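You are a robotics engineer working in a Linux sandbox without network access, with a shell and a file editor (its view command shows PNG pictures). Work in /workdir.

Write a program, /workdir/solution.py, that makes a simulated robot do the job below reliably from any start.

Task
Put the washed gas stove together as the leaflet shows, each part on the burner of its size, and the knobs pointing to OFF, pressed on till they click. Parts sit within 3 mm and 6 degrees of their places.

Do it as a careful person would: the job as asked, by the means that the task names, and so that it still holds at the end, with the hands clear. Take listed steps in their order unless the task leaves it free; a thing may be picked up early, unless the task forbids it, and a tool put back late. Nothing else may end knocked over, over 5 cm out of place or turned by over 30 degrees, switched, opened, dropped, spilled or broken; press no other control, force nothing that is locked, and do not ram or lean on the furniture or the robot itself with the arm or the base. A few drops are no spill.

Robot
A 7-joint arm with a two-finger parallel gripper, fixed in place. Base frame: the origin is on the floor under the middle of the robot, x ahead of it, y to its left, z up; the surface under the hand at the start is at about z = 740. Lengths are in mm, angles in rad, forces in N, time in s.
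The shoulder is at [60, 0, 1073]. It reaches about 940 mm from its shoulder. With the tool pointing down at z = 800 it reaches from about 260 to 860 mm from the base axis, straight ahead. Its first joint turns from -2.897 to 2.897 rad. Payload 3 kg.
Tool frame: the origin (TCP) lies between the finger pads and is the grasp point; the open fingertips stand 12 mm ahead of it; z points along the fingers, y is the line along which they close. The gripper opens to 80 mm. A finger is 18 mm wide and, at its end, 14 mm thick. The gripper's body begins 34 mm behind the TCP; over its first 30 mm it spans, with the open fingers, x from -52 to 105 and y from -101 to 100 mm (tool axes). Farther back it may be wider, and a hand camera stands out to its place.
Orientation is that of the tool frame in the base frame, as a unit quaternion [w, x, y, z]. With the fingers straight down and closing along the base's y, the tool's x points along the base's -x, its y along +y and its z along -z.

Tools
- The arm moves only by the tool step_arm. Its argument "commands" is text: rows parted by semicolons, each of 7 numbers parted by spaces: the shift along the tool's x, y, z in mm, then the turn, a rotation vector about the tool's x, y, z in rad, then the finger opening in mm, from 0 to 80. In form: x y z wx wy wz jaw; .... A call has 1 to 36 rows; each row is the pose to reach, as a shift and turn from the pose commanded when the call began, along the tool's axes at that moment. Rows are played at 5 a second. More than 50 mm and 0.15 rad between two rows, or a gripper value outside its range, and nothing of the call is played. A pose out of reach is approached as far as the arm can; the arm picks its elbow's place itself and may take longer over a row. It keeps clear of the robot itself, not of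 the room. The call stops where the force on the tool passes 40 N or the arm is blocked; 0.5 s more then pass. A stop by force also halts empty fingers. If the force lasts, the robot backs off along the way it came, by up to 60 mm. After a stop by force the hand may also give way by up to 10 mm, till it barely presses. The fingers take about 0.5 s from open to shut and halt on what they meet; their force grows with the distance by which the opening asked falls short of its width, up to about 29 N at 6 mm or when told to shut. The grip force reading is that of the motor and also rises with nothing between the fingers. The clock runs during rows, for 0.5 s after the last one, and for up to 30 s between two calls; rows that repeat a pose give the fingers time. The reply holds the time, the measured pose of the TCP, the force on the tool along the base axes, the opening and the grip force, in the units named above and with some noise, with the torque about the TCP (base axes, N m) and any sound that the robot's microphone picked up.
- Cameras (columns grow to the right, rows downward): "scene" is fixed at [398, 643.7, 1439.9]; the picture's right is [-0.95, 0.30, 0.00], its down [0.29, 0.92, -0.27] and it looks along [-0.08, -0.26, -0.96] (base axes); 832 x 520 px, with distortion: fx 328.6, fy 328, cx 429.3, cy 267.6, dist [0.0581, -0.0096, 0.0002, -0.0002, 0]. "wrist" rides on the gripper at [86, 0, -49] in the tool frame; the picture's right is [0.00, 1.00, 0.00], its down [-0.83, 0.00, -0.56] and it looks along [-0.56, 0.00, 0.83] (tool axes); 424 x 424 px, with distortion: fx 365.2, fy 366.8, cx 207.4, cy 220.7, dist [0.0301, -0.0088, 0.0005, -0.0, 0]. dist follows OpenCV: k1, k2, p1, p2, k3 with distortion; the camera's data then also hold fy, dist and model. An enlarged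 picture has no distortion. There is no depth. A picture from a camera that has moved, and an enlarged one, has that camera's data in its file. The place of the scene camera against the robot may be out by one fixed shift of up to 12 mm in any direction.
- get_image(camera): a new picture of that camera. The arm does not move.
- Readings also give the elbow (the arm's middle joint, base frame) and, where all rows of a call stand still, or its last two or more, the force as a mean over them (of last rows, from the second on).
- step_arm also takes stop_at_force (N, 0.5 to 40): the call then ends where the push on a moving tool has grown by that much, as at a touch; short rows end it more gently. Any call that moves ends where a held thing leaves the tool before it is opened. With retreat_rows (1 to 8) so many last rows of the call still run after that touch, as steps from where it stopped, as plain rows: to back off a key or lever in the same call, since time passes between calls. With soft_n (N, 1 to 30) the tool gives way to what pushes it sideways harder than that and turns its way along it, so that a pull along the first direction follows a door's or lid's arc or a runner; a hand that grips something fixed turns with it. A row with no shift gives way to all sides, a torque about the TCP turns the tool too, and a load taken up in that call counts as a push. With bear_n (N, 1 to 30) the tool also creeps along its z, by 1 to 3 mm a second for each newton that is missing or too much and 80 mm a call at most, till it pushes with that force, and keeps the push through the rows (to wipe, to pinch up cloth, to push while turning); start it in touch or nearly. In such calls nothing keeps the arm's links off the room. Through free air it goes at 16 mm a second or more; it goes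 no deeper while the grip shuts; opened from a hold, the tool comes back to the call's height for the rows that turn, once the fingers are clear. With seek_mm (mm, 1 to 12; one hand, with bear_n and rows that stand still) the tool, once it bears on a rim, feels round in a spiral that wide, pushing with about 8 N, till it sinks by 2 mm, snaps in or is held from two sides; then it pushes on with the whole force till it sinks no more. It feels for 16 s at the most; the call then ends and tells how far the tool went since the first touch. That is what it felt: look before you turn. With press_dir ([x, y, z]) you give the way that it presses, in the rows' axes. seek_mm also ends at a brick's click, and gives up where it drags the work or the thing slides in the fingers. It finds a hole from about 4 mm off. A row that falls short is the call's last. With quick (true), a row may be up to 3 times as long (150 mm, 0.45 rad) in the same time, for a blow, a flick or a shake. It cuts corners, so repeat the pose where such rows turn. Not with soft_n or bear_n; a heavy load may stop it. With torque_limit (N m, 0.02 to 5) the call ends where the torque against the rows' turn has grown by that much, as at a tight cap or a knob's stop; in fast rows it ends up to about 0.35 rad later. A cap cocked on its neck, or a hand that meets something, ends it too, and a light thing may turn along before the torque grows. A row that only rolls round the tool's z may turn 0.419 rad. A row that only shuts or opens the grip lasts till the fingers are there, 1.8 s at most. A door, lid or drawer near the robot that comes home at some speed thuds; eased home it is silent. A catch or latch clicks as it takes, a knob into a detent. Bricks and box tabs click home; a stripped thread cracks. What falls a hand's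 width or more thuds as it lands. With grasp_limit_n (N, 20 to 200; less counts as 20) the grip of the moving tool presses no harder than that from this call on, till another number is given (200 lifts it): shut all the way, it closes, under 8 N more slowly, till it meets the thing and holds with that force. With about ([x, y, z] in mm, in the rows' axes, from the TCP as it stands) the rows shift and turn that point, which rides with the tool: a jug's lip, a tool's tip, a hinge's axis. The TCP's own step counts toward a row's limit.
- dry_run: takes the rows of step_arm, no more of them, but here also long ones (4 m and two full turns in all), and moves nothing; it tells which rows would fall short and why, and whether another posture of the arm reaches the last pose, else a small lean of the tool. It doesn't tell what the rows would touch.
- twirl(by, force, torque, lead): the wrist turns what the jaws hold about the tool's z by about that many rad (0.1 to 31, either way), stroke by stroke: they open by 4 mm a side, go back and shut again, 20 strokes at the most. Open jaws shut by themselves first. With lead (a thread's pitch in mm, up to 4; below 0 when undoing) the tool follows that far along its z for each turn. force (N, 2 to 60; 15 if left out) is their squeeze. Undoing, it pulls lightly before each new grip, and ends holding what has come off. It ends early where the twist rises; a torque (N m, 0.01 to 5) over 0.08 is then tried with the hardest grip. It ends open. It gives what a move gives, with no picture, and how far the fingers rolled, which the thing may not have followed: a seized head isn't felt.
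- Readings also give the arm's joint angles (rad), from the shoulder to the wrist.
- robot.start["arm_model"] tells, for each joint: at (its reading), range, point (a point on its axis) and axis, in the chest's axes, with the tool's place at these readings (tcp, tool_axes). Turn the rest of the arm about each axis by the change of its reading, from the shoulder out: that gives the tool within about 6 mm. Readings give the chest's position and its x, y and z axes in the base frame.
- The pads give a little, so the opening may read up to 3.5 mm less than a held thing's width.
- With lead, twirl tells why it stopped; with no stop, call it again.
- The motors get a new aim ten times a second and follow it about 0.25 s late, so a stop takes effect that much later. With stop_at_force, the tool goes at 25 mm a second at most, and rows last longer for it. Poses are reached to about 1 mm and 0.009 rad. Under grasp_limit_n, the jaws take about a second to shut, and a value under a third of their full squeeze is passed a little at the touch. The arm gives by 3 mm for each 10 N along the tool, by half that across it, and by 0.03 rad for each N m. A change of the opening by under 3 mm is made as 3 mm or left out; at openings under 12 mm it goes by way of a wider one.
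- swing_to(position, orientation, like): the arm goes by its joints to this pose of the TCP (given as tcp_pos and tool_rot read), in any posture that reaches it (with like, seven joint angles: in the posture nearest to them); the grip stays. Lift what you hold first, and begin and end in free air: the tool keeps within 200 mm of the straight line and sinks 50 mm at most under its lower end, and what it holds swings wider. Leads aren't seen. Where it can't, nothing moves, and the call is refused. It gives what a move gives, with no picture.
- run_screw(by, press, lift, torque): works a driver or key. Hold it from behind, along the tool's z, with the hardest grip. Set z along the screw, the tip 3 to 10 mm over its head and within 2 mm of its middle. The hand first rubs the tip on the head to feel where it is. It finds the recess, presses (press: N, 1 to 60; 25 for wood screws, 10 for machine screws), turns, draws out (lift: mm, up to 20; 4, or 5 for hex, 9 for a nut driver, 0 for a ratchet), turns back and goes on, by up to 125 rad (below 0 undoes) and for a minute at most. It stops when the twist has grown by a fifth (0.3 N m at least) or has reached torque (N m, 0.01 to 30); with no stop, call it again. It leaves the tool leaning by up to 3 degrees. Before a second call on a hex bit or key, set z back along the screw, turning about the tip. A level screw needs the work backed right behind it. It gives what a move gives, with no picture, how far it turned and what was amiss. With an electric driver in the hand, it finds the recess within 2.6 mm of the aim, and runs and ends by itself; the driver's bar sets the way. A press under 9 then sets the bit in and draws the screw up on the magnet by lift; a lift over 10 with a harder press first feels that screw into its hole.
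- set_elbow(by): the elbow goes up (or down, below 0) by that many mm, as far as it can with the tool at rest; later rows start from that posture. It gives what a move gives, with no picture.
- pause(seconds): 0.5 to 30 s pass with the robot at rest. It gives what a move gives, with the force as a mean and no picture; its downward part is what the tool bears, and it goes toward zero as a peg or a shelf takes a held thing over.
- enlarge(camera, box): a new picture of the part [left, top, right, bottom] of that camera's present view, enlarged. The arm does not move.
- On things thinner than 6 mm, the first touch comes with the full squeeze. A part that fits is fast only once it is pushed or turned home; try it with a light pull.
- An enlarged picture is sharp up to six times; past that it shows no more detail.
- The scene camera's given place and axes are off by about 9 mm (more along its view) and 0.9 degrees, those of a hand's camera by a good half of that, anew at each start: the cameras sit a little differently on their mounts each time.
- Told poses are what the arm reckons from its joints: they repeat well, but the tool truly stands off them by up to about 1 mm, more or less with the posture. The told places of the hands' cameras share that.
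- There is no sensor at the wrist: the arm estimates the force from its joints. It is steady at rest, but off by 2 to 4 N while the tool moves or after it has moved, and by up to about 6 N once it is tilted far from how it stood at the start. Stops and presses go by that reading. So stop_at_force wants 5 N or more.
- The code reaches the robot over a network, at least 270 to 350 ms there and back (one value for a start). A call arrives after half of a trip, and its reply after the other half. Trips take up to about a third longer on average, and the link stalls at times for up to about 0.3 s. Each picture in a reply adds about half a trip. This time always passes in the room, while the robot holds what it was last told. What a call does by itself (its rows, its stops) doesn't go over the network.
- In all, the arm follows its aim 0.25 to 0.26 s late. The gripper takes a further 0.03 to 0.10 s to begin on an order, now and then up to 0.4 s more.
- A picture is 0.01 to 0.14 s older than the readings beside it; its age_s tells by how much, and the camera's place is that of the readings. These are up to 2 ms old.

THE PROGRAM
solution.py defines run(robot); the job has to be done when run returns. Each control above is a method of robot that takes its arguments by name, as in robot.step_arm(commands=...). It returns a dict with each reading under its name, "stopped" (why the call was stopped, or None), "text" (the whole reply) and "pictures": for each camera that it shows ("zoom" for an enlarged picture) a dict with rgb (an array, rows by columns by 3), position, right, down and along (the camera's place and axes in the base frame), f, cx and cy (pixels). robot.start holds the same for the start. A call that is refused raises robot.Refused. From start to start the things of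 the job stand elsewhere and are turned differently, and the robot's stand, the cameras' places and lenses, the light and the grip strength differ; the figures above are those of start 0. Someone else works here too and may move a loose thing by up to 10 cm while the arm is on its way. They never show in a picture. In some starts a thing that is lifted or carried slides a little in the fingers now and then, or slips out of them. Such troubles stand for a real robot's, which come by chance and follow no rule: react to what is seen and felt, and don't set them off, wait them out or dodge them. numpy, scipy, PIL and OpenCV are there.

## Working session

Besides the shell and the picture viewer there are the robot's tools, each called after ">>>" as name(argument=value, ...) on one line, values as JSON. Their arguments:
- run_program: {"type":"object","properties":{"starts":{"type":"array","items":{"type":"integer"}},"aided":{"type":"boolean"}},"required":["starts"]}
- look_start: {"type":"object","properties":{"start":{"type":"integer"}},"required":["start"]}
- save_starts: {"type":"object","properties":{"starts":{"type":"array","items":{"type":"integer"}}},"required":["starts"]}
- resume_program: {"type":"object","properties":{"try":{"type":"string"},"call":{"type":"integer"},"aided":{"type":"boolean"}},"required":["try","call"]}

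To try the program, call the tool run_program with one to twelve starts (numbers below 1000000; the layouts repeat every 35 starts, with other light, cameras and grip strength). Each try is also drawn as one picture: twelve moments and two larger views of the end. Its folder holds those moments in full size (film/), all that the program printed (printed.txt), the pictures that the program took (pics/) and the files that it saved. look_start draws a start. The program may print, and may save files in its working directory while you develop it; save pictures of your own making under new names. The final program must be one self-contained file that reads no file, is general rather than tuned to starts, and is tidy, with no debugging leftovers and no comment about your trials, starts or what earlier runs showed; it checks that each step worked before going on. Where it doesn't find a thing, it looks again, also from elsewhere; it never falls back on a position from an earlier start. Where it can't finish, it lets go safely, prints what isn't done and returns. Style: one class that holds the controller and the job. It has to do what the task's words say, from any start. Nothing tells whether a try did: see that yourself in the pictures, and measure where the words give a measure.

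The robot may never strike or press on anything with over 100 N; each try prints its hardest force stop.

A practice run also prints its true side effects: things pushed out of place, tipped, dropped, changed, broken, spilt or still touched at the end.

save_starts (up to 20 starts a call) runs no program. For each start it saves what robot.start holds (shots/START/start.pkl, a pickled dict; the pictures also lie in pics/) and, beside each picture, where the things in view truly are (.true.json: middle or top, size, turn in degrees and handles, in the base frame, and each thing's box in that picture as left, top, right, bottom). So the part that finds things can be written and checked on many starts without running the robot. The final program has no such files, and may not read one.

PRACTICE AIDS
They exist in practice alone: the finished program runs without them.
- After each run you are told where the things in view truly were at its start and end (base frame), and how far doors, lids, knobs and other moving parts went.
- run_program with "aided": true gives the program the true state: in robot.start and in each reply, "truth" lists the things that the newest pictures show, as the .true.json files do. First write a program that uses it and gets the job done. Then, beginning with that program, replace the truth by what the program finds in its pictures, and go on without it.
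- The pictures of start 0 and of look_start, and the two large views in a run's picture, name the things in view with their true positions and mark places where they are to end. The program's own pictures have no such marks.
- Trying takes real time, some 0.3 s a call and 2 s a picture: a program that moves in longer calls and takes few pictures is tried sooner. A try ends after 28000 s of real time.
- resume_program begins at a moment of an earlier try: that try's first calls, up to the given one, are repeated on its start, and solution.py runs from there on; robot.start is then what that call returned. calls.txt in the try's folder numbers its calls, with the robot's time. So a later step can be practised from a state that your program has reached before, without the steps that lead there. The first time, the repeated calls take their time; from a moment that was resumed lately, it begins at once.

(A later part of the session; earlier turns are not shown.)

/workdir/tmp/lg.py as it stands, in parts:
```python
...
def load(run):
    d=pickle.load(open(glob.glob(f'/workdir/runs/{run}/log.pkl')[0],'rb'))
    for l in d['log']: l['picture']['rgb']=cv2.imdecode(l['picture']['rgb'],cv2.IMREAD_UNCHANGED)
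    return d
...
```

View /workdir/tmp/m186.png

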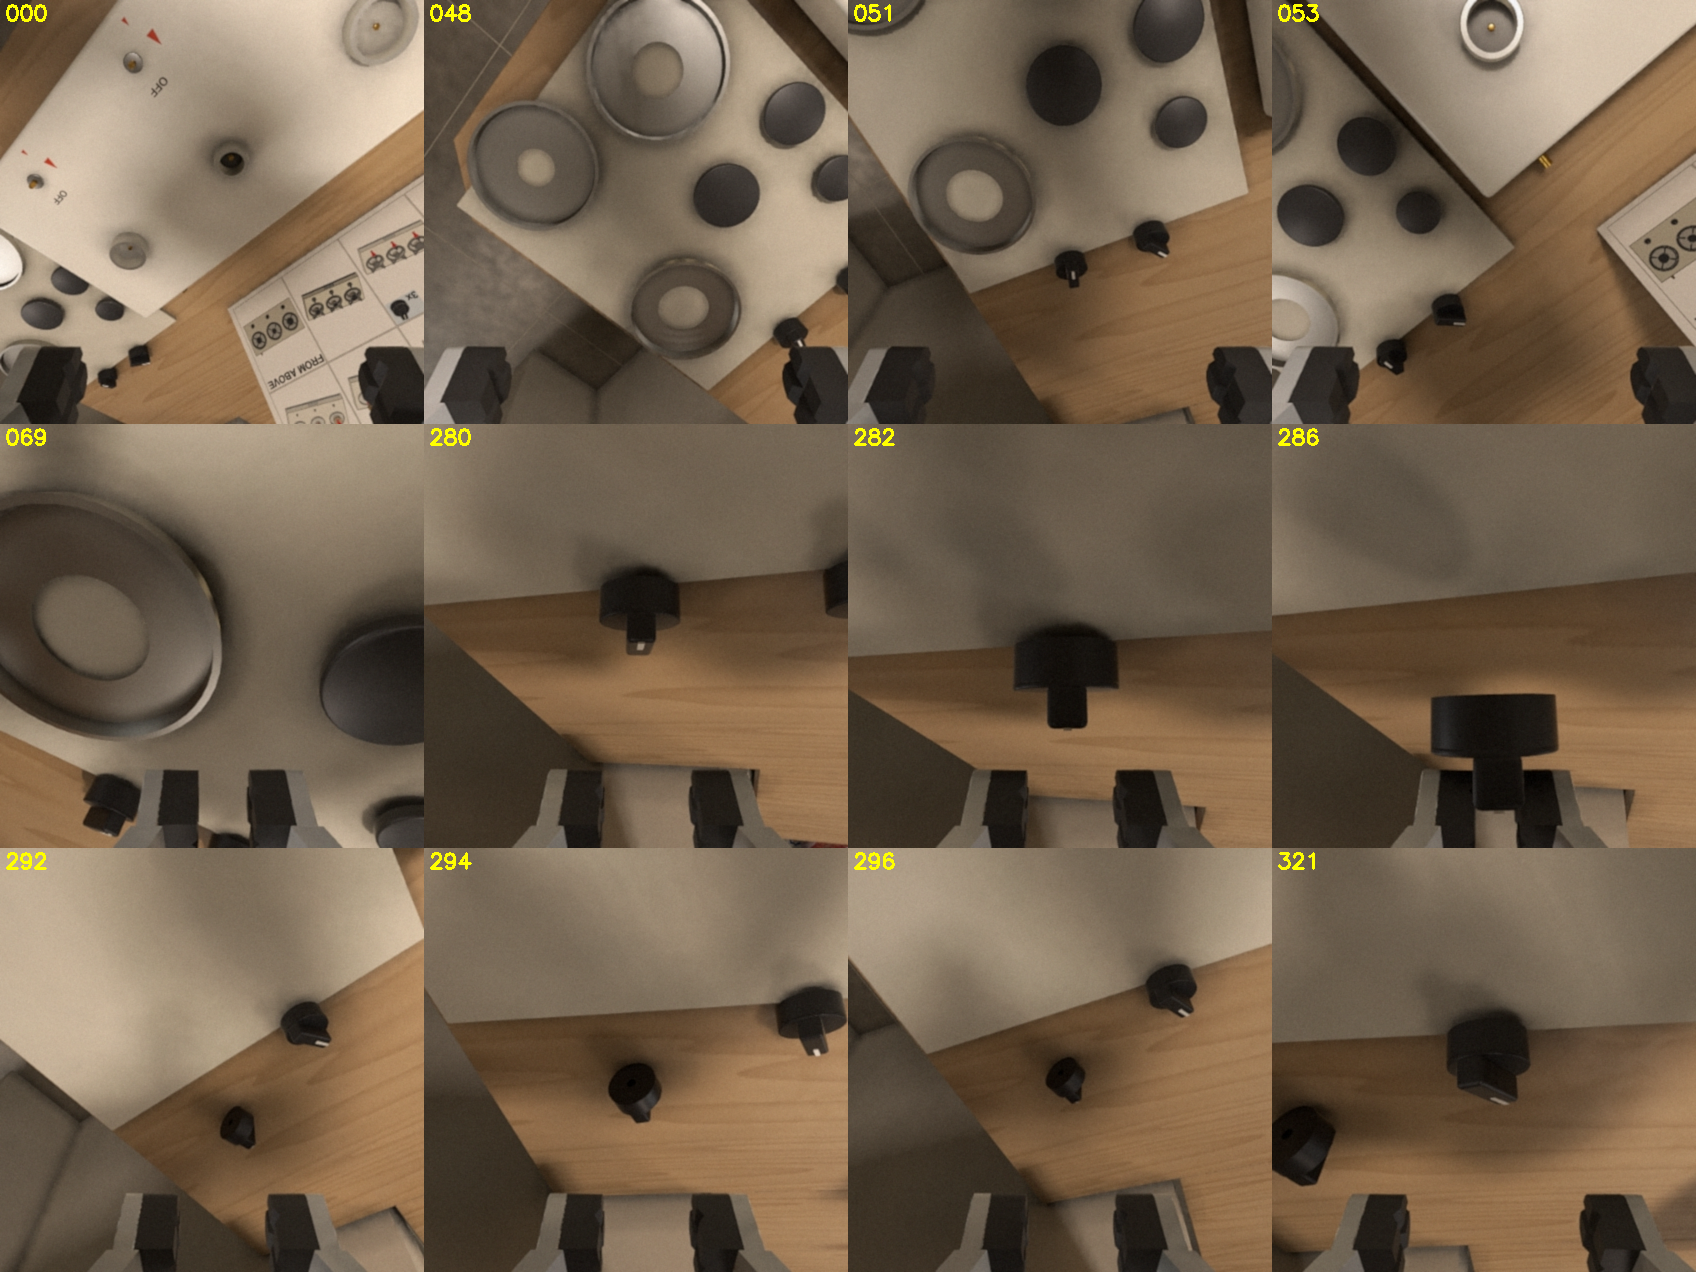

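View /workdir/tmp/f186.png

```text
The path /workdir/tmp/f186.png does not exist. Please provide a valid path.
```

```bash
cd /workdir && sed -n 232,256p runs/049_start186/calls.txt | tr '\n' ';'; echo; python3 -c "
import json,glob,os
for f in sorted(glob.glob('runs/049_start186/pics/2[789]*_wrist.json')):
    j=json.load(open(f)); print(os.path.basename(f),{k:j[k] for k in j if k in ('position','along','t','age_s')})
"; grep -n get_image runs/049_start186/calls.txt | awk '{print NR": "$0}' | sed -n 84,98p; ls runs/049_start186/pics/*wrist.png | awk '{print NR-1": "$0}' | sed -n 85,99p
```

```text
232 628.6 s get_image;233 631.4 s step_arm;234 637.1 s step_arm;235 638.7 s step_arm;236 642.1 s step_arm;237 642.4 s get_image;238 648.4 s step_arm;239 648.7 s get_image;240 651.2 s step_arm;241 651.5 s get_image;242 658.0 s step_arm;243 660.0 s step_arm;244 663.4 s step_arm;245 663.7 s get_image;246 665.5 s step_arm;247 667.1 s step_arm;248 670.5 s step_arm;249 673.7 s step_arm;250 674.0 s get_image;251 679.4 s step_arm;252 679.7 s get_image;253 686.4 s step_arm;254 686.7 s get_image;255 693.7 s step_arm;256 694.0 s get_image;
270_wrist.json {'position': [281.4, 605.9, 884.0], 'along': [-0.5537, -0.1482, -0.8194], 'age_s': 0.049}
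272_wrist.json {'position': [554.9, 86.5, 934.1], 'along': [0.0028, 0.5628, -0.8266], 'age_s': 0.041}
278_wrist.json {'position': [553.7, 85.8, 975.8], 'along': [0.0033, 0.5675, -0.8233], 'age_s': 0.026}
280_wrist.json {'position': [792.6, 72.3, 853.7], 'along': [0.751, 0.3801, -0.5399], 'age_s': 0.038}
282_wrist.json {'position': [808.2, 79.8, 812.1], 'along': [0.7637, 0.362, -0.5346], 'age_s': 0.044}
286_wrist.json {'position': [818.6, 82.0, 825.8], 'along': [0.7639, 0.3619, -0.5342], 'age_s': 0.036}
292_wrist.json {'position': [715.9, 94.8, 1021.6], 'along': [0.5524, 0.0811, -0.8297], 'age_s': 0.028}
294_wrist.json {'position': [794.8, 25.3, 913.0], 'along': [0.5862, 0.4909, -0.6445], 'age_s': 0.017}
296_wrist.json {'position': [747.4, 55.5, 1002.0], 'along': [0.608, 0.2777, -0.7438], 'age_s': 0.043}
298_wrist.json {'position': [285.4, 552.2, 896.5], 'along': [0.0225, 0.5617, -0.827], 'age_s': 0.028}
84: 232:232 628.6 s get_image
85: 237:237 642.4 s get_image
86: 239:239 648.7 s get_image
87: 241:241 651.5 s get_image
88: 245:245 663.7 s get_image
89: 250:250 674.0 s get_image
90: 252:252 679.7 s get_image
91: 254:254 686.7 s get_image
92: 256:256 694.0 s get_image
93: 258:258 696.8 s get_image
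94: 262:262 709.0 s get_image
95: 264:264 717.4 s get_image
96: 275:275 740.0 s get_image
97: 278:278 750.7 s get_image
98: 280:280 753.8 s get_image
84: runs/049_start186/pics/272_wrist.png
85: runs/049_start186/pics/278_wrist.png
86: runs/049_start186/pics/280_wrist.png
87: runs/049_start186/pics/282_wrist.png
88: runs/049_start186/pics/286_wrist.png
89: runs/049_start186/pics/292_wrist.png
90: runs/049_start186/pics/294_wrist.png
91: runs/049_start186/pics/296_wrist.png
92: runs/049_start186/pics/298_wrist.png
93: runs/049_start186/pics/300_wrist.png
94: runs/049_start186/pics/304_wrist.png
95: runs/049_start186/pics/307_wrist.png
96: runs/049_start186/pics/318_wrist.png
97: runs/049_start186/pics/321_wrist.png
98: runs/049_start186/pics/323_wrist.png
```

```bash
cd /workdir && cat build.sh && cat src/debug.py && cat > tmp/peek.py <<'EOF'
def run(robot):
    print(robot.start["text"])
EOF
cp tmp/peek.py solution.py
```

```text
#!/bin/bash
# build.sh [debug|final] [out]
cd /workdir; out=${2:-solution.py}
files="src/head.py src/c_motion.py src/c_stove.py src/c_shapes.py"
[ -f src/c_find.py ] && files="$files src/c_find.py"
if [ -f src/c_job.py ]; then files="$files src/c_job.py"; else files="$files src/c_tmp.py"; fi
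[ "$1" = final ] || files="$files src/debug.py"
cat $files > $out


# ---- development wrapper
import pickle, time, traceback, sys
np.set_printoptions(suppress=True, precision=2, linewidth=200)
class Spy:
    def __init__(s, robot):
        s.r = robot; s.start = robot.start; s.Refused = robot.Refused; s.truth = robot.start.get('truth'); s.calls = 0; s.t = 0
    def __getattr__(s, name):
        f = getattr(s.r, name)
        def g(**kw):
            o = f(**kw); s.calls += 1; s.t = o.get('t', s.t)
            if o.get('truth') is not None and name in ('get_image', 'enlarge'): s.truth = o['truth']
            ex = [l[:170] for l in o['text'].split('\n')[7:] if not l.startswith(('joint', 'elbow', 'chest', 'stops so', 'gripper_force', 'width')) and 'changed by as much' not in l] if name == 'step_arm' else []
            if ex: print('   !', s.calls, sys._getframe(2).f_code.co_name, sys._getframe(3).f_code.co_name, ex, np.round(o['tcp_pos']))
            return o
        return g
class Debug(StoveAssembler):
    def __init__(s, robot):
        s.log = []; s.moves = []; s.qs = []; s.summary = []; s.events = []; s.tries = 0
        StoveAssembler.__init__(s, Spy(robot))
    def note(s, reply):
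        StoveAssembler.note(s, reply)
        s.moves.append((s.robot.calls, s.tool.copy(), reply['joint angles'], reply['elbow'], reply['ft_force'], reply['width'], reply['stopped'], getattr(s, 'aim', None)))
    def view_of(s, picture):
        v = StoveAssembler.view_of(s, picture)
        p = dict(picture); p['rgb'] = cv2.imencode('.png', picture['rgb'])[1]
        f = sys._getframe(1); tags = []
        while f is not None and f.f_code.co_name not in ('run', 'assemble'): tags.append(f.f_code.co_name); f = f.f_back
        v.index = len(s.log)
        s.log.append(dict(tag='<'.join(tags[1:]), picture=p, truth=s.robot.truth, width=s.width, tool=s.tool.copy(), call=s.robot.calls, stove=s.stove, error=s.camera_error.copy(), mount=s.mount, leaflet=s.leaflet,
                          parts=[dict(vars(q), tried=list(q.tried)) for q in s.parts], held=None if s.held is None else [q is s.held for q in s.parts].index(True)))
        return v
    def adjust(s, sightings):
        e = StoveAssembler.adjust(s, sightings); s.last_adjust = (len(sightings), sum(len(q.marks) for q in sightings), round(e, 3)); return e
    def calibrate(s):
        StoveAssembler.calibrate(s)
        print('calibrated', s.last_adjust, s.camera_error * [1, 1, 1, 1000, 1000, 1000], 'stove', s.stove[:3, 3], round(np.degrees(np.arctan2(s.stove[1, 0], s.stove[0, 0])), 2), 'pics', len(s.log))
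    def tr(s, part, pose):
        if not s.robot.truth: return ''
        half = {'drip dish': 6, 'burner crown': 10, 'burner cap': 7.5, 'pan support': 27, 'knob': 13.5}[part.kind]
        c = apply(pose, [0, 0, half]); T = [t for t in s.robot.truth if t['name'].endswith(s.name(part))]
        if not T: return 'truth none'
        t = min(T, key=lambda t: np.linalg.norm(c - t['centre'])); dy = np.degrees(np.arctan2(pose[1, 0] - pose[0, 1], pose[0, 0] + pose[1, 1])) - t['yaw']
        dy = {'knob': (dy + 180) % 360 - 180, 'pan support': (dy + 45) % 90 - 45}.get(part.kind, 0)
        return f"vs truth {(c - t['centre']).round(1)} tilt {np.degrees(np.arccos(min(1, pose[2, 2]))):.1f}/{t['tilt']} dyaw {dy:.1f}"
    def local(s, pose): return apply(np.linalg.inv(s.stove), pose[:3, 3]).round()
    def survey(s):
        StoveAssembler.survey(s)
        print('leaflet', s.local(s.leaflet), round(np.degrees(difference(s.stove, s.leaflet)[5])), s.leaflet_half_width, 'missing', [s.name(p) for p in s.parts if p.pose is None])
    def install(s, part, burner):
        print('==', s.name(part), burner, None if part.pose is None else s.local(part.pose), 'call', s.robot.calls)
        ok = StoveAssembler.install(s, part, burner)
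        if not ok: s.events.append('FAIL ' + s.name(part))
        return ok
    def set_aside(s, part):
        print('-- aside', s.local(part.pose)); s.events.append('aside'); return StoveAssembler.set_aside(s, part)
    def look_for(s, part, near):
        print('  LOOKFOR', s.name(part), 'pic', len(s.log)); s.events.append('lookfor ' + s.name(part)); StoveAssembler.look_for(s, part, near); print('  found', s.local(part.pose), s.tr(part, part.pose))
    def plan(s, part, goals, for_pressing=False):
        plan = StoveAssembler.plan(s, part, goals, for_pressing)
        if sys._getframe(1).f_code.co_name == 'approach':
            if plan is None: print('  plan NONE')
            else:
                T = part.pose @ plan.grip.pose; G = plan.goal @ plan.grip.pose; az = lambda T: np.arctan2(T[1, 3], T[0, 3] - 60)
                print(f'  plan c{plan.cost:.1f} lean {np.degrees(np.arccos(min(1, -T[2, 2]))):.0f}->{np.degrees(np.arccos(min(1, -G[2, 2]))):.0f} w{plan.grip.width:.0f} yaw {np.degrees(s.heading(T)[0] - az(T)):.0f}->{np.degrees(s.heading(G)[0] - az(G)):.0f}')
        return plan
    def locate(s, part, guess, views, fresh=False):
        pose, q = StoveAssembler.locate(s, part, guess, views, fresh); s.last_q = q
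        if not fresh: print(f'  locate pic {views[-1].index} q {q:.2f} moved', (pose - guess)[:3, 3].round(1), s.tr(part, pose))
        return pose, q
    def fit(s, *a, **k):
        r = StoveAssembler.fit(s, *a, **k); s.qs.append(r[1]); return r
    def still_there(s, part):
        s.qs = []; ok = StoveAssembler.still_there(s, part); print(f'  still pic {len(s.log) - 1} {ok} q {s.qs[0]:.2f}', '' if ok else s.tr(part, part.pose))
        if not ok: s.events.append('moved ' + s.name(part))
        return ok
    def make_room(s, part, goals):
        print('  MAKEROOM'); s.events.append('room ' + s.name(part)); StoveAssembler.make_room(s, part, goals)
    def check_load(s):
        part = s.held; s.qs = []; w = s.width; n = len(s.log)
        ok = StoveAssembler.check_load(s); plan = s.hold
        d = difference(np.linalg.inv(plan.grip.pose), part.in_hand); d[:3] = part.in_hand[:3, 3] - np.linalg.inv(plan.grip.pose)[:3, 3]
        print(f'  load pic {n} {ok} w {w} q {s.qs[0] if s.qs else -1:.2f}/{max(s.qs[:37], default=-1):.2f} off', d[:3].round(1), np.degrees(d[3:]).round(1), s.tr(part, s.tool @ part.in_hand) if ok else '')
        return ok
    def glide(s, goal, step=30.0, **o):
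        ok = StoveAssembler.glide(s, goal, step, **o); who = sys._getframe(1).f_code.co_name
        if who == '<genexpr>' and not ok or who == 'press' and (s.heard_click() or not ok): print('   ', who, 'err', (s.tool - goal)[:3, 3].round(1), 'F', s.reply['ft_force'], 'w', s.width)
        return ok
    def lower(s, goal, engagement):
        h = StoveAssembler.lower(s, goal, engagement); T = goal @ np.linalg.inv(s.held.in_hand)
        print('    put err', (s.tool - T)[:3, 3].round(1) + [0, 0, 3], 'entry', (s.moves[-2][1] - T)[:2, 3].round(1), 'F', s.reply['ft_force'], 'w', s.width)
        if h > 4: s.events.append('catch ' + s.name(s.held))
        return h
    def untwist(s, cloud, ground):
        q = s.reply['joint angles']; c = s.robot.calls; T = s.tool; StoveAssembler.untwist(s, cloud, ground)
        if s.robot.calls > c: print('  untwist', c, s.robot.calls - c, np.array(q[:3]), '->', np.array(s.reply['joint angles'][:3]), (s.tool - T)[:3, 3].round())
    def is_seated(s, part, burner, view, allowed):
        ok = StoveAssembler.is_seated(s, part, burner, view, allowed)
        print('  SEATED' if ok else '  NOT SEATED', s.tr(part, s.seat(part, burner)))
        if not ok: s.events.append('not seated ' + s.name(part))
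        return ok
    def misplacement(s, part, pose, goal):
        m = StoveAssembler.misplacement(part, pose, goal); print('  misplacement', np.round(m, 1)); return m
def run(robot):
    t0 = time.process_time(); d = Debug(robot); out = sys.stdout; sys.stdout = open('diag.txt', 'w'); err = ''
    try: d.run()
    except Exception: err = traceback.format_exc(); print(err)
    finally:
        sys.stdout.close(); sys.stdout = out; print(err[-300:], open('diag.txt').read().splitlines()[-1][:200], ', '.join('%s x%d' % kv for kv in __import__('collections').Counter(d.events).items()).replace('burner ', '').replace('drip ', '').replace(' x1,', ','))
        pickle.dump(dict(log=d.log, moves=d.moves, stove=d.stove, error=d.camera_error), open('log.pkl', 'wb'))
        print('calls', d.robot.calls, 'pics', len(d.log), 'sim', d.robot.t, 'cpu', round(time.process_time() - t0))
```

```bash
cd /workdir && cat src/c_find.py
```

```text
    # ------------------------------------------------------------------ finding the parts

    def plan_view(self, view, z, cell, lean=np.eye(4)):
        """A picture redrawn for things on a plane that has the level z in the middle of the view:
        the points, the logarithms of their colours, and which of them are in sight."""
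        middle = self.cast(view, [view.centre], z)[0]
        reach = np.clip(1.05 * np.linalg.norm(middle - self.camera(view)[:3, 3]), 50, 400)
        steps = np.arange(-reach, reach, cell)
        points = middle + apply(lean, np.dstack([*np.meshgrid(steps, steps), np.zeros((len(steps),) * 2)]))
        pixels = self.project(view, self.camera(view), points).astype(np.float32)
        colours = cv2.remap(view.smooth, pixels, None, cv2.INTER_LINEAR, borderMode=cv2.BORDER_REPLICATE)
        return points, np.log(colours), cv2.remap(view.free.astype(np.uint8), pixels, None, cv2.INTER_NEAREST) > 0

    def ground_level(self, point):
        """The level on which things lie at a point; None off the area of the work."""
        x, y, _ = apply(np.linalg.inv(self.stove), point)
        across, behind, _ = apply(np.linalg.inv(self.leaflet), point)
        if abs(x) > 720 or not -300 < y < 330 or (abs(across) < 220 and behind > 0):
            return None
        return self.stove[2, 3] if abs(x) < 260 and -170 < y < 100 else self.board_level()

    def find_leaflet(self, views):
        """Finds the foot of the leaflet, where the paper meets the warmer wood of the counter."""
        def step(feet, xs):
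            points = np.array([[apply(foot, block(xs, [y], [0])) for y in (-4, 4)] for foot in feet])
            steps = []
            for view in views:
                pixels = np.rint(self.project(view, self.camera(view), points)).astype(int)
                column, row = np.moveaxis(pixels.clip(0, len(view.free) - 1), -1, 0)
                warmth = np.log(view.smooth[..., 0] / view.smooth[..., 2])[row, column]
                steps.append(np.ma.array(warmth[:, 0] - warmth[:, 1], mask=~view.free[row, column].all(1)))
            return np.ma.array(steps).mean(0)

        feet = [self.stove @ shift(0, y, -STOVE_HEIGHT) @ turn(z=angle * DEG)
                for y in range(130, 330, 3) for angle in range(-24, 25)]
        contrasts = step(feet, np.arange(-140, 141, 10)).filled(0).mean(1)
        if contrasts.max() > 0.12:
            foot, xs = feet[contrasts.argmax()], np.arange(-400, 401, 4)
            paper = (step([foot], xs)[0] - contrasts.max() / 2).filled(0)
            self.leaflet = foot @ shift(x=xs[np.convolve(paper, np.ones(105), "same").argmax()])
            self.leaflet_half_width = 216

    def round_things(self, view, kind, ground, lean=np.eye(4), cell=1.5):
        """Places on a plane where a view shows the round outline of a kind of part."""
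        height = {"drip dish": 12, "pan support": 6, "knob": 10}.get(kind, MIDDLE[kind])
        points, logs, seen = self.plan_view(view, ground + height, cell, lean)
        image = logs @ {"drip dish": [1 / 3] * 3, "burner crown": [-1, 0, 1]}.get(kind, [1, 0, 0])
        dy, dx = np.gradient(cv2.GaussianBlur(image, (0, 0), 0.7))
        slope = seen * (dx + 1j * dy)
        slope = slope / (np.abs(slope) + {"drip dish": 0.015, "burner crown": 0.04}.get(kind, 0.08))
        order = 2 if kind == "drip dish" else 1
        slope = slope ** order
        places = []
        for size in BURNERS if kind in ("burner crown", "burner cap") else [None]:
            radius = self.radius(SimpleNamespace(kind=kind, size=size)) - 2.5 * (kind == "drip dish")
            steps = np.arange(-int(radius / cell) - 5, int(radius / cell) + 6) * cell
            spoke = steps + 1j * steps[:, None]
            kernel = np.exp(-((np.abs(spoke) - radius) / 2.8) ** 2)
            if kind == "pan support":
                kernel -= np.exp(-((np.abs(spoke) - 65) / 2.8) ** 2)
            kernel = kernel / np.abs(kernel).sum() * np.exp(1j * order * np.angle(spoke))
            score = sum(cv2.filter2D(take(slope).astype(np.float32), -1, take(kernel).astype(np.float32),
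                                     borderType=cv2.BORDER_CONSTANT) for take in (np.real, np.imag))
            peaks = (score == maximum_filter(score, 15)) & (score > (0.24 if kind == "drip dish" else 0.3)) & seen
            places += [SimpleNamespace(kind=kind, size=size, pose=shift(*point) @ lean @ shift(z=-height), score=value)
                       for value, point in zip(score[peaks], points[peaks])]
        return places

    def dish_holes(self, pose, views):
        """Searches near a pose for the dark seam round the hole of a dish. Gives for each size the
        pose that suits it best, and a doubt that grows as its seam is fainter than the plainest.
        A socket hides the seam, but then tells the size itself."""
        for size, x in BURNERS.items():
            if np.linalg.norm((pose - self.stove @ shift(x))[:2, 3]) < 15:
                return {size: (pose, 0.0)}
        steps = np.arange(-15, 16, 1.5)
        offsets = block(steps, steps, [0])
        rings = np.vstack([circle(radius + gap, 1.25, np.arange(48) * np.pi / 24)
                           for gap, radius in product((-2, 1, 4), SOCKET_RADIUS.values())])
        points, sectors = apply(pose, offsets[:, None] + rings), (len(offsets), 3, len(SOCKET_RADIUS), 6, 8)
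        total, count = np.zeros((2, len(offsets), len(SOCKET_RADIUS)))
        for view in self.views_on(pose[:3, 3], views):
            pixels = self.project(view, self.camera(view), points).astype(np.float32)
            seen = cv2.remap(view.free.astype(np.uint8), pixels, None, cv2.INTER_NEAREST).reshape(sectors).all((1, 4))
            light = cv2.remap(np.log(view.smooth).mean(2), pixels, None, cv2.INTER_LINEAR).reshape(sectors).mean(4)
            total += np.sum(seen * np.tanh((light[:, 0] - 2 * light[:, 1] + light[:, 2]) / 0.2), 2)
            count += seen.sum(2)
        seams = total / np.maximum(count, 6)
        return {size: (pose @ shift(*offsets[seam.argmax()]), (seams.max() - seam.max()) / 2)
                for size, seam in zip(SOCKET_RADIUS, seams.T)}

    def true_dish(self, part, pose, view):
        """Of the loose dishes, the one whose size best suits a close view."""
        sizes, free = self.dish_holes(pose, [view]), self.clear_of_others(view, part, pose)
        dishes = [dish for dish in self.loose_parts() if dish.kind == part.kind and dish.size in sizes]
        return max(dishes, default=part,
                   key=lambda dish: self.fit(dish, pose, [view], [free], LYING_FLAT)[1] - sizes[dish.size][1])

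    def looks_right(self, part, pose, views):
        """Whether the colour inside the fitted outline is that of the part."""
        votes = []
        for view in views:
            inside = self.mask(view, part, pose).astype(np.uint8)
            around = (cv2.dilate(inside, np.ones((13, 13), np.uint8)) > inside) & view.free
            inside = (cv2.erode(inside, np.ones((3, 3), np.uint8)) > 0) & view.free
            if inside.sum() > 100 and around.any():
                change = np.log(np.median(view.smooth[inside], 0) / np.percentile(view.smooth[around], 75, axis=0))
                light, warmth = change.mean(), change[0] - change[2]
                votes.append({"drip dish": warmth < 0.2, "burner crown": warmth > 0.15}.get(
                    part.kind, light < -0.35 and warmth < 0.15))
        return bool(votes) and np.mean(votes) >= 0.5

    def views_on(self, point, views):
        pixels = [self.project(view, self.camera(view), point) for view in views]
        return [view for view, pixel in zip(views, pixels) if np.abs(pixel - view.centre).max() < 230]

    def best_fit(self, part, starts, views, frees, spread):
        return max((self.fit(part, start, views, frees, spread) for start in starts), key=lambda fit: fit[1])

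    def fit_overturned(self, part, starts, views, frees):
        spread = (15, 15, 4, 0.25, 0.25, 0.3)
        best = self.best_fit(part, starts, views, frees, spread)
        for _ in range(2 if part.kind == "knob" else 0):
            spins = [best[0] @ turn(z=spin * DEG) for spin in range(0, 360, 15)]
            best = self.best_fit(part, spins, views, frees, spread)
        return best

    def shows_stub(self, cap, pose, view, free):
        """Whether an oblique view shows the dark wall of the stub on a cap that would lie upside down."""
        camera = np.linalg.inv(pose) @ self.camera(view)
        x, y, z = camera[:3, 3]
        facing = np.arctan2(y, x) + np.linspace(-1, 1, 41)
        for radius in self.radius(cap) - np.array([14, 15, 16]):
            arcs = np.array([circle(radius + 3.5 * step, 3 + 3 * step, facing) for step in (-1, 0, 1)])
            pixels = self.project(view, camera, arcs).astype(np.float32)
            seen = cv2.remap(free.astype(np.uint8), pixels, None, cv2.INTER_NEAREST).all(0)
            top, wall, face = cv2.remap(np.log(view.smooth.mean(2)), pixels, None, cv2.INTER_LINEAR)[:, seen]
            if seen.sum() > 15 and np.hypot(x, y) < -1.7 * z and min(map(np.median, (top - wall, face - wall))) > 0.1:
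                return True
        return False

    def dark_middle(self, view, place, ground):
        """The middle of the dark patch that a knob makes near a place, taken down to the ground."""
        points, logs, seen = self.plan_view(view, ground + 16, 1.5)
        middle = place[:2]
        for _ in range(3):
            near = seen & (np.linalg.norm(points[..., :2] - middle, axis=2) < 30)
            if near.any():
                middle = points[near][logs[near, 0] <= np.percentile(logs[near, 0], [10, 90]).mean(), :2].mean(0)
        return np.r_[middle, ground]

    def unless_overturned(self, part, upright, place, views, frees):
        """An upright fit of a small part at a place, or else the fit that shows it on its side or back."""
        pose, quality = upright
        flipped = pose @ shift(z=2 * WAIST[part.kind]) @ turn(x=np.pi)
        if part.kind == "burner cap":
            stub = any(self.shows_stub(part, flipped, view, free) for view, free in zip(views, frees))
            return self.fit_overturned(part, [flipped], views, frees) if stub else upright
        if quality > 0.85:
            return upright
        starts = [flipped, shift(*pose[:2, 3], place[2] + 20) @ turn(x=np.pi)]
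        if part.kind == "knob":
            drops = (0, BOARD_HEIGHT) if place[2] < self.board_level() + 4 else (0,)
            places = [place, *(self.dark_middle(views[0], place, place[2] - drop) for drop in drops)]
            leans = [turn(z=yaw * DEG) @ turn(y=tilt * DEG) @ turn(z=spin * DEG) @ shift(z=-11)
                     for tilt, yaw, spin in KNOB_RESTS]
            starts = [shift(*spot) @ shift(z=-self.lowest(part, lean)) @ lean for spot, lean in product(places, leans)]
        other = self.fit_overturned(part, starts, views, frees)
        return other if other[1] > max(0.76, quality + 0.05) else upright

    def locate(self, part, guess, views, fresh=False):
        """The best fit near a guess. A part that does not fit well is also tried shifted, turned
        and tipped; for a fresh one, the guess gives no more than the place."""
        views = self.views_on(guess[:3, 3], views)
        if not views:
            return guess, 0.0
        frees = [self.clear_of_others(view, part, guess) for view in views]
        if self.overturned(part, guess):
            return self.fit_overturned(part, [guess], views, frees)
        middle = shift(z=MIDDLE[part.kind])

        def best_of(starts, spread):
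            return self.best_fit(part, starts, views, frees, spread)

        def better(old, new, by=0.0):
            return new if new[1] > old[1] + by else old

        def level(pose):
            yaw = np.arctan2(pose[1, 0] - pose[0, 1], pose[0, 0] + pose[1, 1])
            return shift(*(pose @ middle)[:2, 3], guess[2, 3]) @ turn(z=yaw)

        yaws = YAWS.get(part.kind, [0])
        best = (guess, 0.0) if fresh else best_of([guess], LYING_FLAT)
        if best[1] < 0.75:
            best = better(best, best_of([level(guess) @ turn(z=yaw * DEG) for yaw in yaws], LYING_FLAT))
        if 0.3 < best[1] < (0.8 if fresh else 0.92):
            steps = [(0, 0, -BOARD_HEIGHT), *(step for radius in ((3.5,) if fresh else (3.5, 7.0))
                                              for step in circle(radius, 0, np.arange(6) * np.pi / 3))]
            best = better(best, best_of([shift(*step) @ level(best[0]) for step in steps], LYING_FLAT))
        if 0.3 < best[1] < 0.78:
            tip = 0.15 if self.radius(part) > 50 else 0.45
            tipped = best_of([best[0] @ middle @ turn(*axis) @ turn(z=yaw * DEG) @ np.linalg.inv(middle)
                              for axis in circle(tip, 0, np.arange(6) * np.pi / 3)
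                              for yaw in (range(0, 360, 45) if part.kind == "knob" else [0])], LYING_ASKEW)
            tipped = better(tipped, best_of([tipped[0]], LYING_ASKEW))
            if tipped[0][2, 2] < np.cos(tip / 3):
                best = better(best, tipped, 0.06)
        if part.kind in WAIST and part.strayed and best[1] > 0.3:
            return self.unless_overturned(part, best, level(guess)[:3, 3], views, frees)
        return best

    def overlap(self, part, other):
        return np.linalg.norm((part.pose - other.pose)[:3, 3]) < 0.6 * (self.radius(part) + self.radius(other))

    def is_socket(self, probe):
        """The dark mouth of a bare burner may pass for a cap or a knob that stands in it."""
        pose = np.linalg.inv(self.stove) @ probe.pose
        x, y, _ = apply(pose, [0, 0, MIDDLE[probe.kind]])
        return (probe.kind in ("burner cap", "knob") and self.lowest(probe, pose) < 18
                and min(np.hypot(x - middle, y) for middle in BURNERS.values()) < 22)

    def identify(self, views, lost=None):
        """Finds the loose parts that the views show, or those like a lost one, and notes their poses.
        Only the lost one may be found overturned, and a stray one that is known to lean stays as noted."""
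        kinds = [lost.kind] if lost else KINDS
        seated = [part for part in self.parts if part.burner]
        taken = [part for part in self.loose_parts() if part.pose is not None
                 and (lost and part.kind in LOOKALIKES[lost.kind] or part.strayed and part.pose[2, 2] < 0.98)]
        places = [place for kind, view, ground in product(kinds, views, (self.board_level(), self.stove[2, 3]))
                  for place in self.round_things(view, kind, ground) if self.ground_level(place.pose[:3, 3]) == ground]
        places += [SimpleNamespace(kind=part.kind, size=part.size, pose=self.seat(part, part.size), score=1.0)
                   for below, part in zip(self.parts[:6], self.parts[3:9]) if below.burner and part.kind in kinds]
        found, tried = [], []
        for place in sorted(places, key=lambda place: (place.kind != "pan support", -place.score)):
            if (any(self.overlap(place, probe) for probe in found if probe.quality > 0.75)
                    or any(self.overlap(place, part) for part in seated + taken if part.kind == place.kind)
                    or any((old.kind, old.size) == (place.kind, place.size)
                           and np.abs(old.pose - place.pose).max() < 8 for old in tried)):
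                continue
            tried.append(place)
            sizes = self.dish_holes(place.pose, views) if place.kind == "drip dish" else {place.size: (place.pose, 0)}
            for size, (guess, doubt) in sizes.items():
                probe = SimpleNamespace(kind=place.kind, size=size, strayed=lost is not None and size == lost.size)
                if self.looks_right(probe, guess, views):
                    probe.pose, quality = self.locate(probe, guess, views, fresh=True)
                    probe.quality = quality - doubt
                    if (probe.quality > GOOD_FIT and self.looks_right(probe, probe.pose, views)
                            and not self.is_socket(probe)):
                        found.append(probe)
        for probe in sorted(found, key=lambda probe: -probe.quality):
            alike = [part for part in self.parts if (part.kind, part.size) == (probe.kind, probe.size)
                     and not any(part is other for other in (self.held, *seated, *taken))]
            if alike and not any(self.overlap(probe, part) for part in taken):
                part = min(alike, key=lambda part: 30 if part.pose is None else np.abs(part.pose - probe.pose).max())
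                part.pose = probe.pose
                taken.append(part)

    def survey(self):
        """Looks over both boards and the counter behind the stove."""
        views = [self.look_at(apply(self.stove, [x, y, BOARD_HEIGHT - STOVE_HEIGHT]), 380, 20, yaw)
                 for x, y, yaw in ((400, -130, 30), (500, -40, 0), (470, 130, 20), (290, 130, -20), (0, 170, 0),
                                   (-300, 120, 20), (-470, 100, -20), (-480, -60, 0), (-370, -130, -30))]
        self.find_leaflet(views[3:6])
        self.identify(views)

    def find_leaning(self, part, view, views):
        """Searches a view for a part that leans on something or lies on top of it. Returns the pose
        that best fits all the views, and how well it does."""
        camera = self.camera(view)[:3, 3]
        others = [other.pose[:3, 3] for other in self.parts if other is not part and other.pose is not None
                  and 0.7 < self.radius(other) / self.radius(part) < 1.4]

        def possible(pose):
            sight = unit(pose[:3, 3] - camera)
            return (self.ground_level(pose[:3, 3]) and -20 < self.lowest(part, pose) - self.board_level() < 130
                    and all(np.linalg.norm(np.cross(sight, other - camera)) > 0.3 * self.radius(part)
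                            for other in others))

        step = 30 if part.kind in WAIST else 15
        places = [place for (steps, towards), height in product(LEANS, range(-40, 161, 20))
                  for place in self.round_things(view, part.kind, self.board_level() + height,
                                                 turn(z=towards * DEG) @ turn(y=steps * step * DEG), 2.5)
                  if place.size in (None, part.size) and possible(place.pose)]
        best = None, 0.0
        for place in sorted(places, key=lambda place: -place.score)[:12]:
            starts = [place.pose @ turn(z=yaw * DEG) for yaw in YAWS.get(part.kind, [0])]
            pose, quality = self.best_fit(part, starts, [view], [view.free], LEANING)
            seeing = self.views_on(pose[:3, 3], views)
            for _ in range(2):
                pose, quality = self.fit(part, pose, seeing, [other.free for other in seeing], LEANING)
            if quality > best[1] and len(seeing) > 1 and possible(pose) and self.looks_right(part, pose, seeing):
                best = pose, quality
        return best

    def look_for(self, part, near):
        """Searches for a part, first round a point and then all over the work's area. What is found
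        is also looked at from a second side. If it lies flat nowhere, it is searched for at a slant."""
        part.strayed = True
        local = apply(np.linalg.inv(self.stove), near)
        spots = sorted(product((-520, -350, -170, 0, 170, 350, 520), (-120, 110)),
                       key=lambda spot: np.linalg.norm(spot - local[:2]))
        stations = [(*local[:2], 330, 22, 0), (*local[:2], 300, 30, 80), (*local[:2], 230, 30, -50)]
        stations += [(*spot, distance, tilt, yaw) for distance, tilt, yaw in ((340, 20, 0), (280, 34, 70))
                     for spot in spots]
        best, views = (None, GOOD_FIT), []
        for x, y, distance, tilt, yaw in stations:
            target = apply(self.stove, [x, y, 0])
            target[2] = self.ground_level(target) or self.board_level()
            part.pose = None
            views.append(self.look_at(target, distance, tilt, yaw))
            self.identify(views[-1:], part)
            if part.pose is None:
                continue
            place = shift(*apply(part.pose, [0, 0, MIDDLE[part.kind]])[:2], self.lowest(part, part.pose))
            views.append(self.look_at(place[:3, 3], 270, 25, 80 if yaw < 40 else -10))
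            pair = views[-2:]
            fits = [self.locate(part, part.pose, pair), self.locate(part, place, pair, fresh=True)]
            if part.kind not in WAIST:
                fits += [self.find_leaning(part, pair[0], pair), (part.pose, GOOD_FIT)]
                part.pose = max(fits, key=lambda fit: fit[1])[0]
                return
            best = max(best, *fits, key=lambda fit: fit[1])
            if best[1] > 0.74:
                break
        for view in views:
            if best[1] <= 0.7:
                best = max(best, self.find_leaning(part, view, views), key=lambda fit: fit[1])
        part.pose = best[0]
        if part.pose is None:
            raise RuntimeError(f"the {self.name(part)} was not found")
```

>>> resume_program(try="049_start186", call=246, aided=true)

```text
start 186: the program ran to its end; ended at 666 s after 0 calls; force stops 0; side effects: none; picture: runs/050_start186/film.png
truly, at the start (base frame, mm): gas stove middle [417.0, 318.0, 782.0], turned -45.0 degrees; large drip dish middle [864.0, 1.0, 754.0], turned -31.0 degrees; large burner crown middle [223.0, 689.0, 758.0], turned -45.0 degrees; large burner cap middle [732.0, 46.0, 755.0], turned -45.0 degrees; pan support middle [-21.0, 629.0, 775.0], turned -45.0 degrees; small drip dish middle [692.0, -142.0, 754.0], turned 140.0 degrees; small burner crown middle [32.0, 513.0, 758.0], turned -45.0 degrees; small burner cap middle [721.0, 156.0, 755.0], turned -45.0 degrees; pan support middle [156.0, 573.0, 775.0], turned -30.0 degrees; medium drip dish middle [612.0, -18.0, 754.0], turned -45.0 degrees; medium burner crown middle [93.0, 454.0, 758.0], turned -45.0 degrees; medium burner cap middle [658.0, 106.0, 755.0], turned -45.0 degrees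; pan support middle [99.0, 750.0, 775.0], turned -15.0 degrees; stove knob middle [289.0, 639.0, 761.0], turned 177.0 degrees; stove knob middle [904.0, 126.0, 759.0], turned 120.0 degrees; stove knob middle [839.0, 191.0, 759.0], turned -20.0 degrees
truly, at the end (base frame, mm): gas stove middle [417.0, 318.0, 782.0], turned -45.0 degrees; large drip dish middle [315.0, 457.0, 812.0], turned -108.0 degrees; large burner cap middle [315.0, 457.0, 837.0], turned -78.0 degrees; pan support middle [315.0, 457.0, 833.0], turned -135.0 degrees; small drip dish middle [435.0, 338.0, 812.0], turned 54.0 degrees; small burner cap middle [435.0, 337.0, 837.0], turned -75.0 degrees; pan support middle [556.0, 215.0, 833.0], turned -135.0 degrees; medium drip dish middle [556.0, 216.0, 812.0], turned -57.0 degrees; medium burner crown middle [556.0, 216.0, 826.0], turned -120.0 degrees; medium burner cap middle [556.0, 216.0, 837.0], turned -64.0 degrees; pan support middle [436.0, 336.0, 833.0], turned 45.0 degrees; stove knob middle [289.0, 639.0, 761.0], turned 177.0 degrees; stove knob middle [955.0, 159.0, 758.0], turned 152.0 degrees; stove knob middle [839.0, 191.0, 759.0], turned -20.0 degrees; drip dish board middle [742.0, 14.0, 744.0], turned -45.0 degrees
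t: 665.5
tcp_pos: [905.1, 129.4, 848.2]
tool_rot: [0.209, -0.257, 0.943, 0.001]
ft_force: [-0.3, -1.3, 0.0]
moment: [0.12, 0.06, 0.18]
width: 0.0
gripper_force: 31.6
joint angles: [0.349, 1.164, -0.353, 0.979, 0.548, 0.649, -0.637]
elbow: [371.0, 83.0, 1127.0]
joints allow a turn about the tool's z of: [2.793, -3.316]
chest position: [-0.1, 0.1, 1073.1]
chest axes: [[1.0, 0.0, 0.0], [0.0, 1.0, 0.0], [0.0, 0.0, 1.0]]
stopped in row 4: the held thing left the tool; the commanded pose is now the measured one
```

```bash
cd /workdir && cp tmp/final_v4.py solution.py && md5sum solution.py && cat src/c_shapes.py && ls runs | tail -30 && ls tmp | head -150 | tr '\n' ' '
```

```text
93e4d12516914e0d02761b03c004a268  solution.py
    # ------------------------------------------------------------------ shapes of the parts

    def shape(self, part):
        """A part as convex pieces, and as points on its edges. Each point comes with the edge's
        direction, the normals of its two faces, the way out and how the edge shows."""
        if (part.kind, part.size) in self.shapes:
            return self.shapes[part.kind, part.size]
        pieces, edges = [], []
        up = np.array([0.0, 0.0, 1.0])

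        def edge(points, direction, face1, face2, out, style):
            edges.append([np.broadcast_to(a, points.shape) for a in (points, direction, face1, face2, out, style)])

        def rim(radius, z, side, lid, style=OUTLINE, flare=0.0):
            angles = np.linspace(0, 2 * np.pi, int(40 + radius), endpoint=False)
            wall = side * (circle(1, 0, angles) - flare * up)
            edge(circle(radius, z, angles), circle(1, 0, angles + np.pi / 2), wall, lid * up, wall + lid * up, style)

        def ring(inner, outer, low, high, styles=(OUTLINE,) * 4):
            for angles in np.arange(0, 360, 20)[:, None] + [0, 10, 20] if inner else [np.arange(0, 360, 10)]:
                pieces.append(np.vstack([circle(r, z, angles * DEG) for r in (inner, outer) for z in (low, high)]))
            for style, (radius, side), (z, lid) in zip(styles, [(outer, 1)] * 2 + [(inner, -1)] * 2,
                                                       [(high, 1), (low, -1)] * 2):
                if radius and style:
                    rim(radius, z, side, lid, style)

        def bar(*spans, yaw=0.0, style=OUTLINE):
            pose, spans = turn(z=yaw), np.array(spans, float)
            pieces.append(apply(pose, block(*spans)))
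            for (i, j, k), a, b in product(((0, 1, 2), (1, 2, 0), (2, 0, 1)), (0, 1), (0, 1)):
                count = int((spans[i, 1] - spans[i, 0]) / (1 if style == PAINT else 3.5))
                if count < 2:
                    continue
                points = np.zeros((count, 3))
                points[:, i] = np.linspace(*spans[i], count + 2)[1:-1]
                points[:, j], points[:, k] = spans[j, a], spans[k, b]
                faces = pose[:3, j] * (2 * a - 1), pose[:3, k] * (2 * b - 1)
                if style != PAINT:
                    edge(apply(pose, points), pose[:3, i], *faces, sum(faces), style)
                elif sum(faces)[2] > 0:
                    edge(apply(pose, points), pose[:3, i], up, up, sum(faces) - up, style)

        radius = self.radius(part)
        if part.kind == "drip dish":
            ring(SOCKET_RADIUS[part.size] + 1, 60, 0, 2.5, (None, None, CREASE, None))
            ring(59, radius, 2.5, 12, (CREASE, None, None, None))
            rim(60, 12, -1, 1, CREASE, 0.16)
            rim(58.5, 2.5, -1, 1, GROOVE, 0.16)
            rim(61.5, 0, 1, -1, CREASE, 0.16)
        elif part.kind == "burner crown":
            ring(radius - 13, radius, 8, 20, (OUTLINE, OUTLINE, CREASE, None))
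            ring(radius - 13, radius - 10, 0, 8, (None, OUTLINE, None, OUTLINE))
            for inset, z, side in ((10, 8, 1), (10, 0, 1), (13, 0, -1)):
                rim(radius - inset, z, side, -1, GROOVE)
        elif part.kind == "burner cap":
            ring(0, radius, 6, 11.5)
            ring(0, radius - 15, 0, 6, (None, OUTLINE))
            ring(0, radius / 2, 11.5, 14.5, ())
        elif part.kind == "pan support":
            ring(65, radius, 0, 8)
            for yaw in np.arange(45, 360, 90) * DEG:
                bar((65, radius), (-3, 3), (8, 44), yaw=yaw)
                bar((30, radius), (-3, 3), (44, 54), yaw=yaw)
        else:
            ring(0, radius, 0, 15)
            bar((-5.5, 5.5), (-17, 17), (15, 27))
            bar((-1.3, 1.3), (3, 16.6), (27, 27), style=PAINT)
        points, directions, faces1, faces2, outs, styles = (np.vstack(column) for column in zip(*edges))
        self.shapes[part.kind, part.size] = SimpleNamespace(
            pieces=pieces, corners=np.vstack(pieces), cuts=np.cumsum([len(piece) for piece in pieces])[:-1],
            points=points, directions=directions, faces=(faces1, faces2), outs=outs, styles=styles[:, 0])
        return self.shapes[part.kind, part.size]

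    @staticmethod
    def radius(part):
        if part.kind in ("burner crown", "burner cap"):
            return SOCKET_RADIUS[part.size] + (4 if part.kind == "burner crown" else 5)
        return {"drip dish": 63.5, "pan support": 73.0, "knob": 18.0}[part.kind]

    def lowest(self, part, pose):
        return apply(pose, self.shape(part).corners)[:, 2].min()

    @staticmethod
    def overturned(part, pose):
        return part.kind in WAIST and pose[2, 2] < 0.5

    # ------------------------------------------------------------------ fitting shapes to pictures

    def mask(self, view, part, pose, above=-np.inf):
        """The pixels that a part covers with those of its pieces that reach above a level."""
        shape, covered = self.shape(part), np.zeros(view.free.shape, np.uint8)
        corners = apply(pose, shape.corners)
        pixels = self.project(view, self.camera(view), corners)
        for piece, heights in zip(np.split(pixels, shape.cuts), np.split(corners[:, 2], shape.cuts)):
            if heights.max() > above:
                self.fill(covered, piece, 1)
        return covered > 0

    def clear_of_others(self, view, part, pose):
        """The pixels in which neither the fingers nor a higher part stand before this one."""
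        covered = np.zeros(view.free.shape, bool)
        top = apply(pose, self.shape(part).corners)[:, 2].max()
        for other in self.parts:
            if other is not part and other.pose is not None and np.linalg.norm((other.pose - pose)[:3, 3]) < 200:
                covered |= self.mask(view, other, other.pose, top + 4)
        return view.free & (cv2.dilate(covered.astype(np.uint8), np.ones((5, 5), np.uint8)) == 0)

    def edge_profiles(self, view, free, part, pose, reach):
        """For each edge point in sight, the edges found across it within the reach (mm)."""
        shape, camera = self.shape(part), np.linalg.inv(pose) @ self.camera(view)
        sight = camera[:3, 3] - shape.points
        shown = sum(np.sum(face * sight, 1) > 0 for face in shape.faces)
        pixels, ahead, out = (self.project(view, camera, shape.points + 0.2 * step)
                              for step in (0, shape.directions, shape.outs))
        normals = unit(ahead - pixels) @ [[0, 1], [-1, 0]]
        normals *= np.sign(np.sum(normals * (out - pixels), 1, keepdims=True))

        def test(flags, offset):
            column, row = np.rint(pixels + offset * normals).astype(int).clip(0, len(flags) - 1).T
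            return flags[row, column]

        outline = (shown == 1) & ~test(self.mask(view, part, pose), 2.5) & (shape.styles <= CREASE)
        paint = (shape.styles == PAINT) & (shown == 2)
        crease = ((shape.styles == CREASE) & (shown > 0)) | ((shape.styles == GROOVE) & (shown == 2))
        use = (outline | paint | crease) & test(free, 2) & test(free, -2)
        if use.sum() < 12:
            return None
        points, pixels, normals = shape.points[use], pixels[use], normals[use]
        scale = view.focal[0] / np.linalg.norm(camera[:3, 3])
        half = int(2 * (reach * scale + 2.5))
        offsets = np.arange(-half - 2, half + 3) / 2
        where = (pixels[:, None] + offsets[:, None] * normals[:, None]).astype(np.float32)
        colours = cv2.remap(view.smooth, where, None, cv2.INTER_LINEAR, borderMode=cv2.BORDER_REPLICATE)
        steepness = np.linalg.norm(colours[:, 4:] - colours[:, :-4], axis=2)
        change = np.log(colours[:, 5:-1] / colours[:, 1:-5])
        light, warmth = change.mean(2), change[..., 0] - change[..., 2]
        faintest = max(0.04, 2.5 * view.grain) if part.kind == "drip dish" else 0.04
        contrast = (np.abs(light) + np.abs(warmth)) / faintest
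        if part.kind != "drip dish":
            # The ground round brass is mostly colder, that round a black part mostly lighter.
            usual = -warmth / 0.07 if part.kind == "burner crown" else light / 0.13
            contrast[outline[use]] = np.maximum(usual, contrast / 5)[outline[use]]
            contrast[paint[use]] = -light[paint[use]] / 0.13
        before, middle, after = steepness[:, :-2], steepness[:, 1:-1], steepness[:, 2:]
        peaks = (middle > before) & (middle >= after) & (contrast > 0.4)
        offsets = offsets[3:-3] + peaks * 0.25 * (after - before) / np.maximum(2 * middle - before - after, 1e-6)
        contrast = contrast * peaks
        strength = contrast ** 2 / (1 + contrast ** 2) * np.sqrt(contrast / contrast.max(1, initial=1)[:, None])
        local = (points - camera[:3, 3]) @ camera[:3, :3]
        pull = normals * view.focal / local[:, 2:]
        pull = np.c_[pull, -np.sum(pull * local[:, :2], 1) / local[:, 2]] @ camera[:3, :3].T
        telling = np.hypot(*points[:, :2].T) < 40 if part.kind == "drip dish" else paint[use]
        return SimpleNamespace(offsets=offsets, strength=strength, scale=scale, telling=telling,
                               found=np.minimum(contrast, 1), slopes=np.c_[pull, np.cross(points, pull)],
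                               share=use.sum() / np.sum(outline | paint | crease))

    def fit(self, part, guess, views, frees, spread, close=False):
        """Draws a guessed pose to the edges in the free pixels of the views. Returns the pose and
        the share of the part's visible edges that were found. The spread is how far it may be off
        along and about the base's axes. From close by, a small piece of the part will do."""
        reach, least_share = (3.5, 0.1) if close else (5.0, 0.25)
        slack = np.kron(np.eye(2), guess[:3, :3]) / np.array(spread)[:, None]
        pose, stiffness = guess, 25 * slack.T @ slack
        for widths in ((reach, 0.7 * reach, 0.5 * reach), (0.4 * reach, 0.3 * reach, 0.2 * reach), (0.6, 0.4, 0.3)):
            seen = [self.edge_profiles(view, free, part, pose, 1.5 * widths[0]) for view, free in zip(views, frees)]
            seen = [s for s in seen if s]
            if max((s.share for s in seen), default=0) < least_share:
                return guess, 0.0
            drift, change = difference(guess, pose), np.zeros(6)
            for width in widths:
                normal, right = stiffness, -stiffness @ drift
                for s in seen:
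                    gaps = (s.offsets - (s.slopes @ change)[:, None]) / max(width * s.scale, 0.8)
                    merit = s.strength / (1 + gaps ** 2) ** 1.5
                    chosen = np.arange(len(merit)), merit.argmax(1)
                    weighted = s.slopes.T * merit[chosen] / max(1.0, s.scale / 2) ** 2
                    normal, right = normal + weighted @ s.slopes, right + weighted @ s.offsets[chosen]
                change = np.linalg.solve(normal, right)
            pose = pose @ nudge(change)
        hits = [np.max(s.found * np.exp(-((s.offsets - (s.slopes @ change)[:, None]) / (1.2 + 0.4 * s.scale)) ** 2), 1)
                for s in seen]
        # The hole of a dish tells its size and the line on a knob its direction, so these count more.
        hits, telling = np.concatenate(hits), np.concatenate([s.telling for s in seen])
        found = hits.mean()
        if 5 < telling.sum() < len(telling):
            found = 0.65 * hits[~telling].mean() + 0.35 * hits[telling].mean()
        return pose, found - 0.01 * np.sum((slack @ difference(guess, pose)) ** 2)
044_start22
044_start25
044_start5
044_start7
045_start16
045_start19
045_start2
045_start28
045_start31
045_start9
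046_start12
046_start24
046_start3
046_start31
046_start34
047_start34
048_start34
049_start180
049_start181
049_start182
049_start183
049_start184
049_start185
049_start186
049_start187
049_start188
049_start189
049_start190
049_start191
050_start186
a.png b.png cal.py capdata.pkl chk41.py dg.py e1.py e2.py e3.py e4.py e5.py e6.py e7.py ed.py exp_base.py f.py fin.py final.py final_v1.py final_v2.py final_v3.py final_v4.py geo.py geo2.py geo3.py geo4.py lg.py m0.png m12.png m18.png m186.png m24.png m30.png m6.png mk_surveys.py mont.py o1.txt o2.txt o_new.txt o_old.txt off.py ortho.py peek.py q3.py r62_0.pkl r62_1.pkl r65_0.npy r65_1.npy r66_0.txt r66_1.txt r67_0.pkl r67_1.pkl r68_0.pkl r68_1.pkl sh159.py show.py sol.py sol0.py sol_old.py st.py sv svl.py t1.py t10.py t11.py t12.py t13.py t14.py t15.py t16.py t17.py t18.py t2.py t3.py t30.py t31.py t32.py t33.py t34.py t35.py t36.py t37.py t38.py t39.py t4.py t40.py t41.py t42.py t43.py t44.py t45.py t46.py t47.py t5.py t6.py t60.py t61.py t62.py t63.py t64.py t65.py t66.py t67.py t68.py t69.py t7.py t70.py t71.py t72.py t8.py t9.py tab.py tab2.py tab3.py w.py xlib.py 
```

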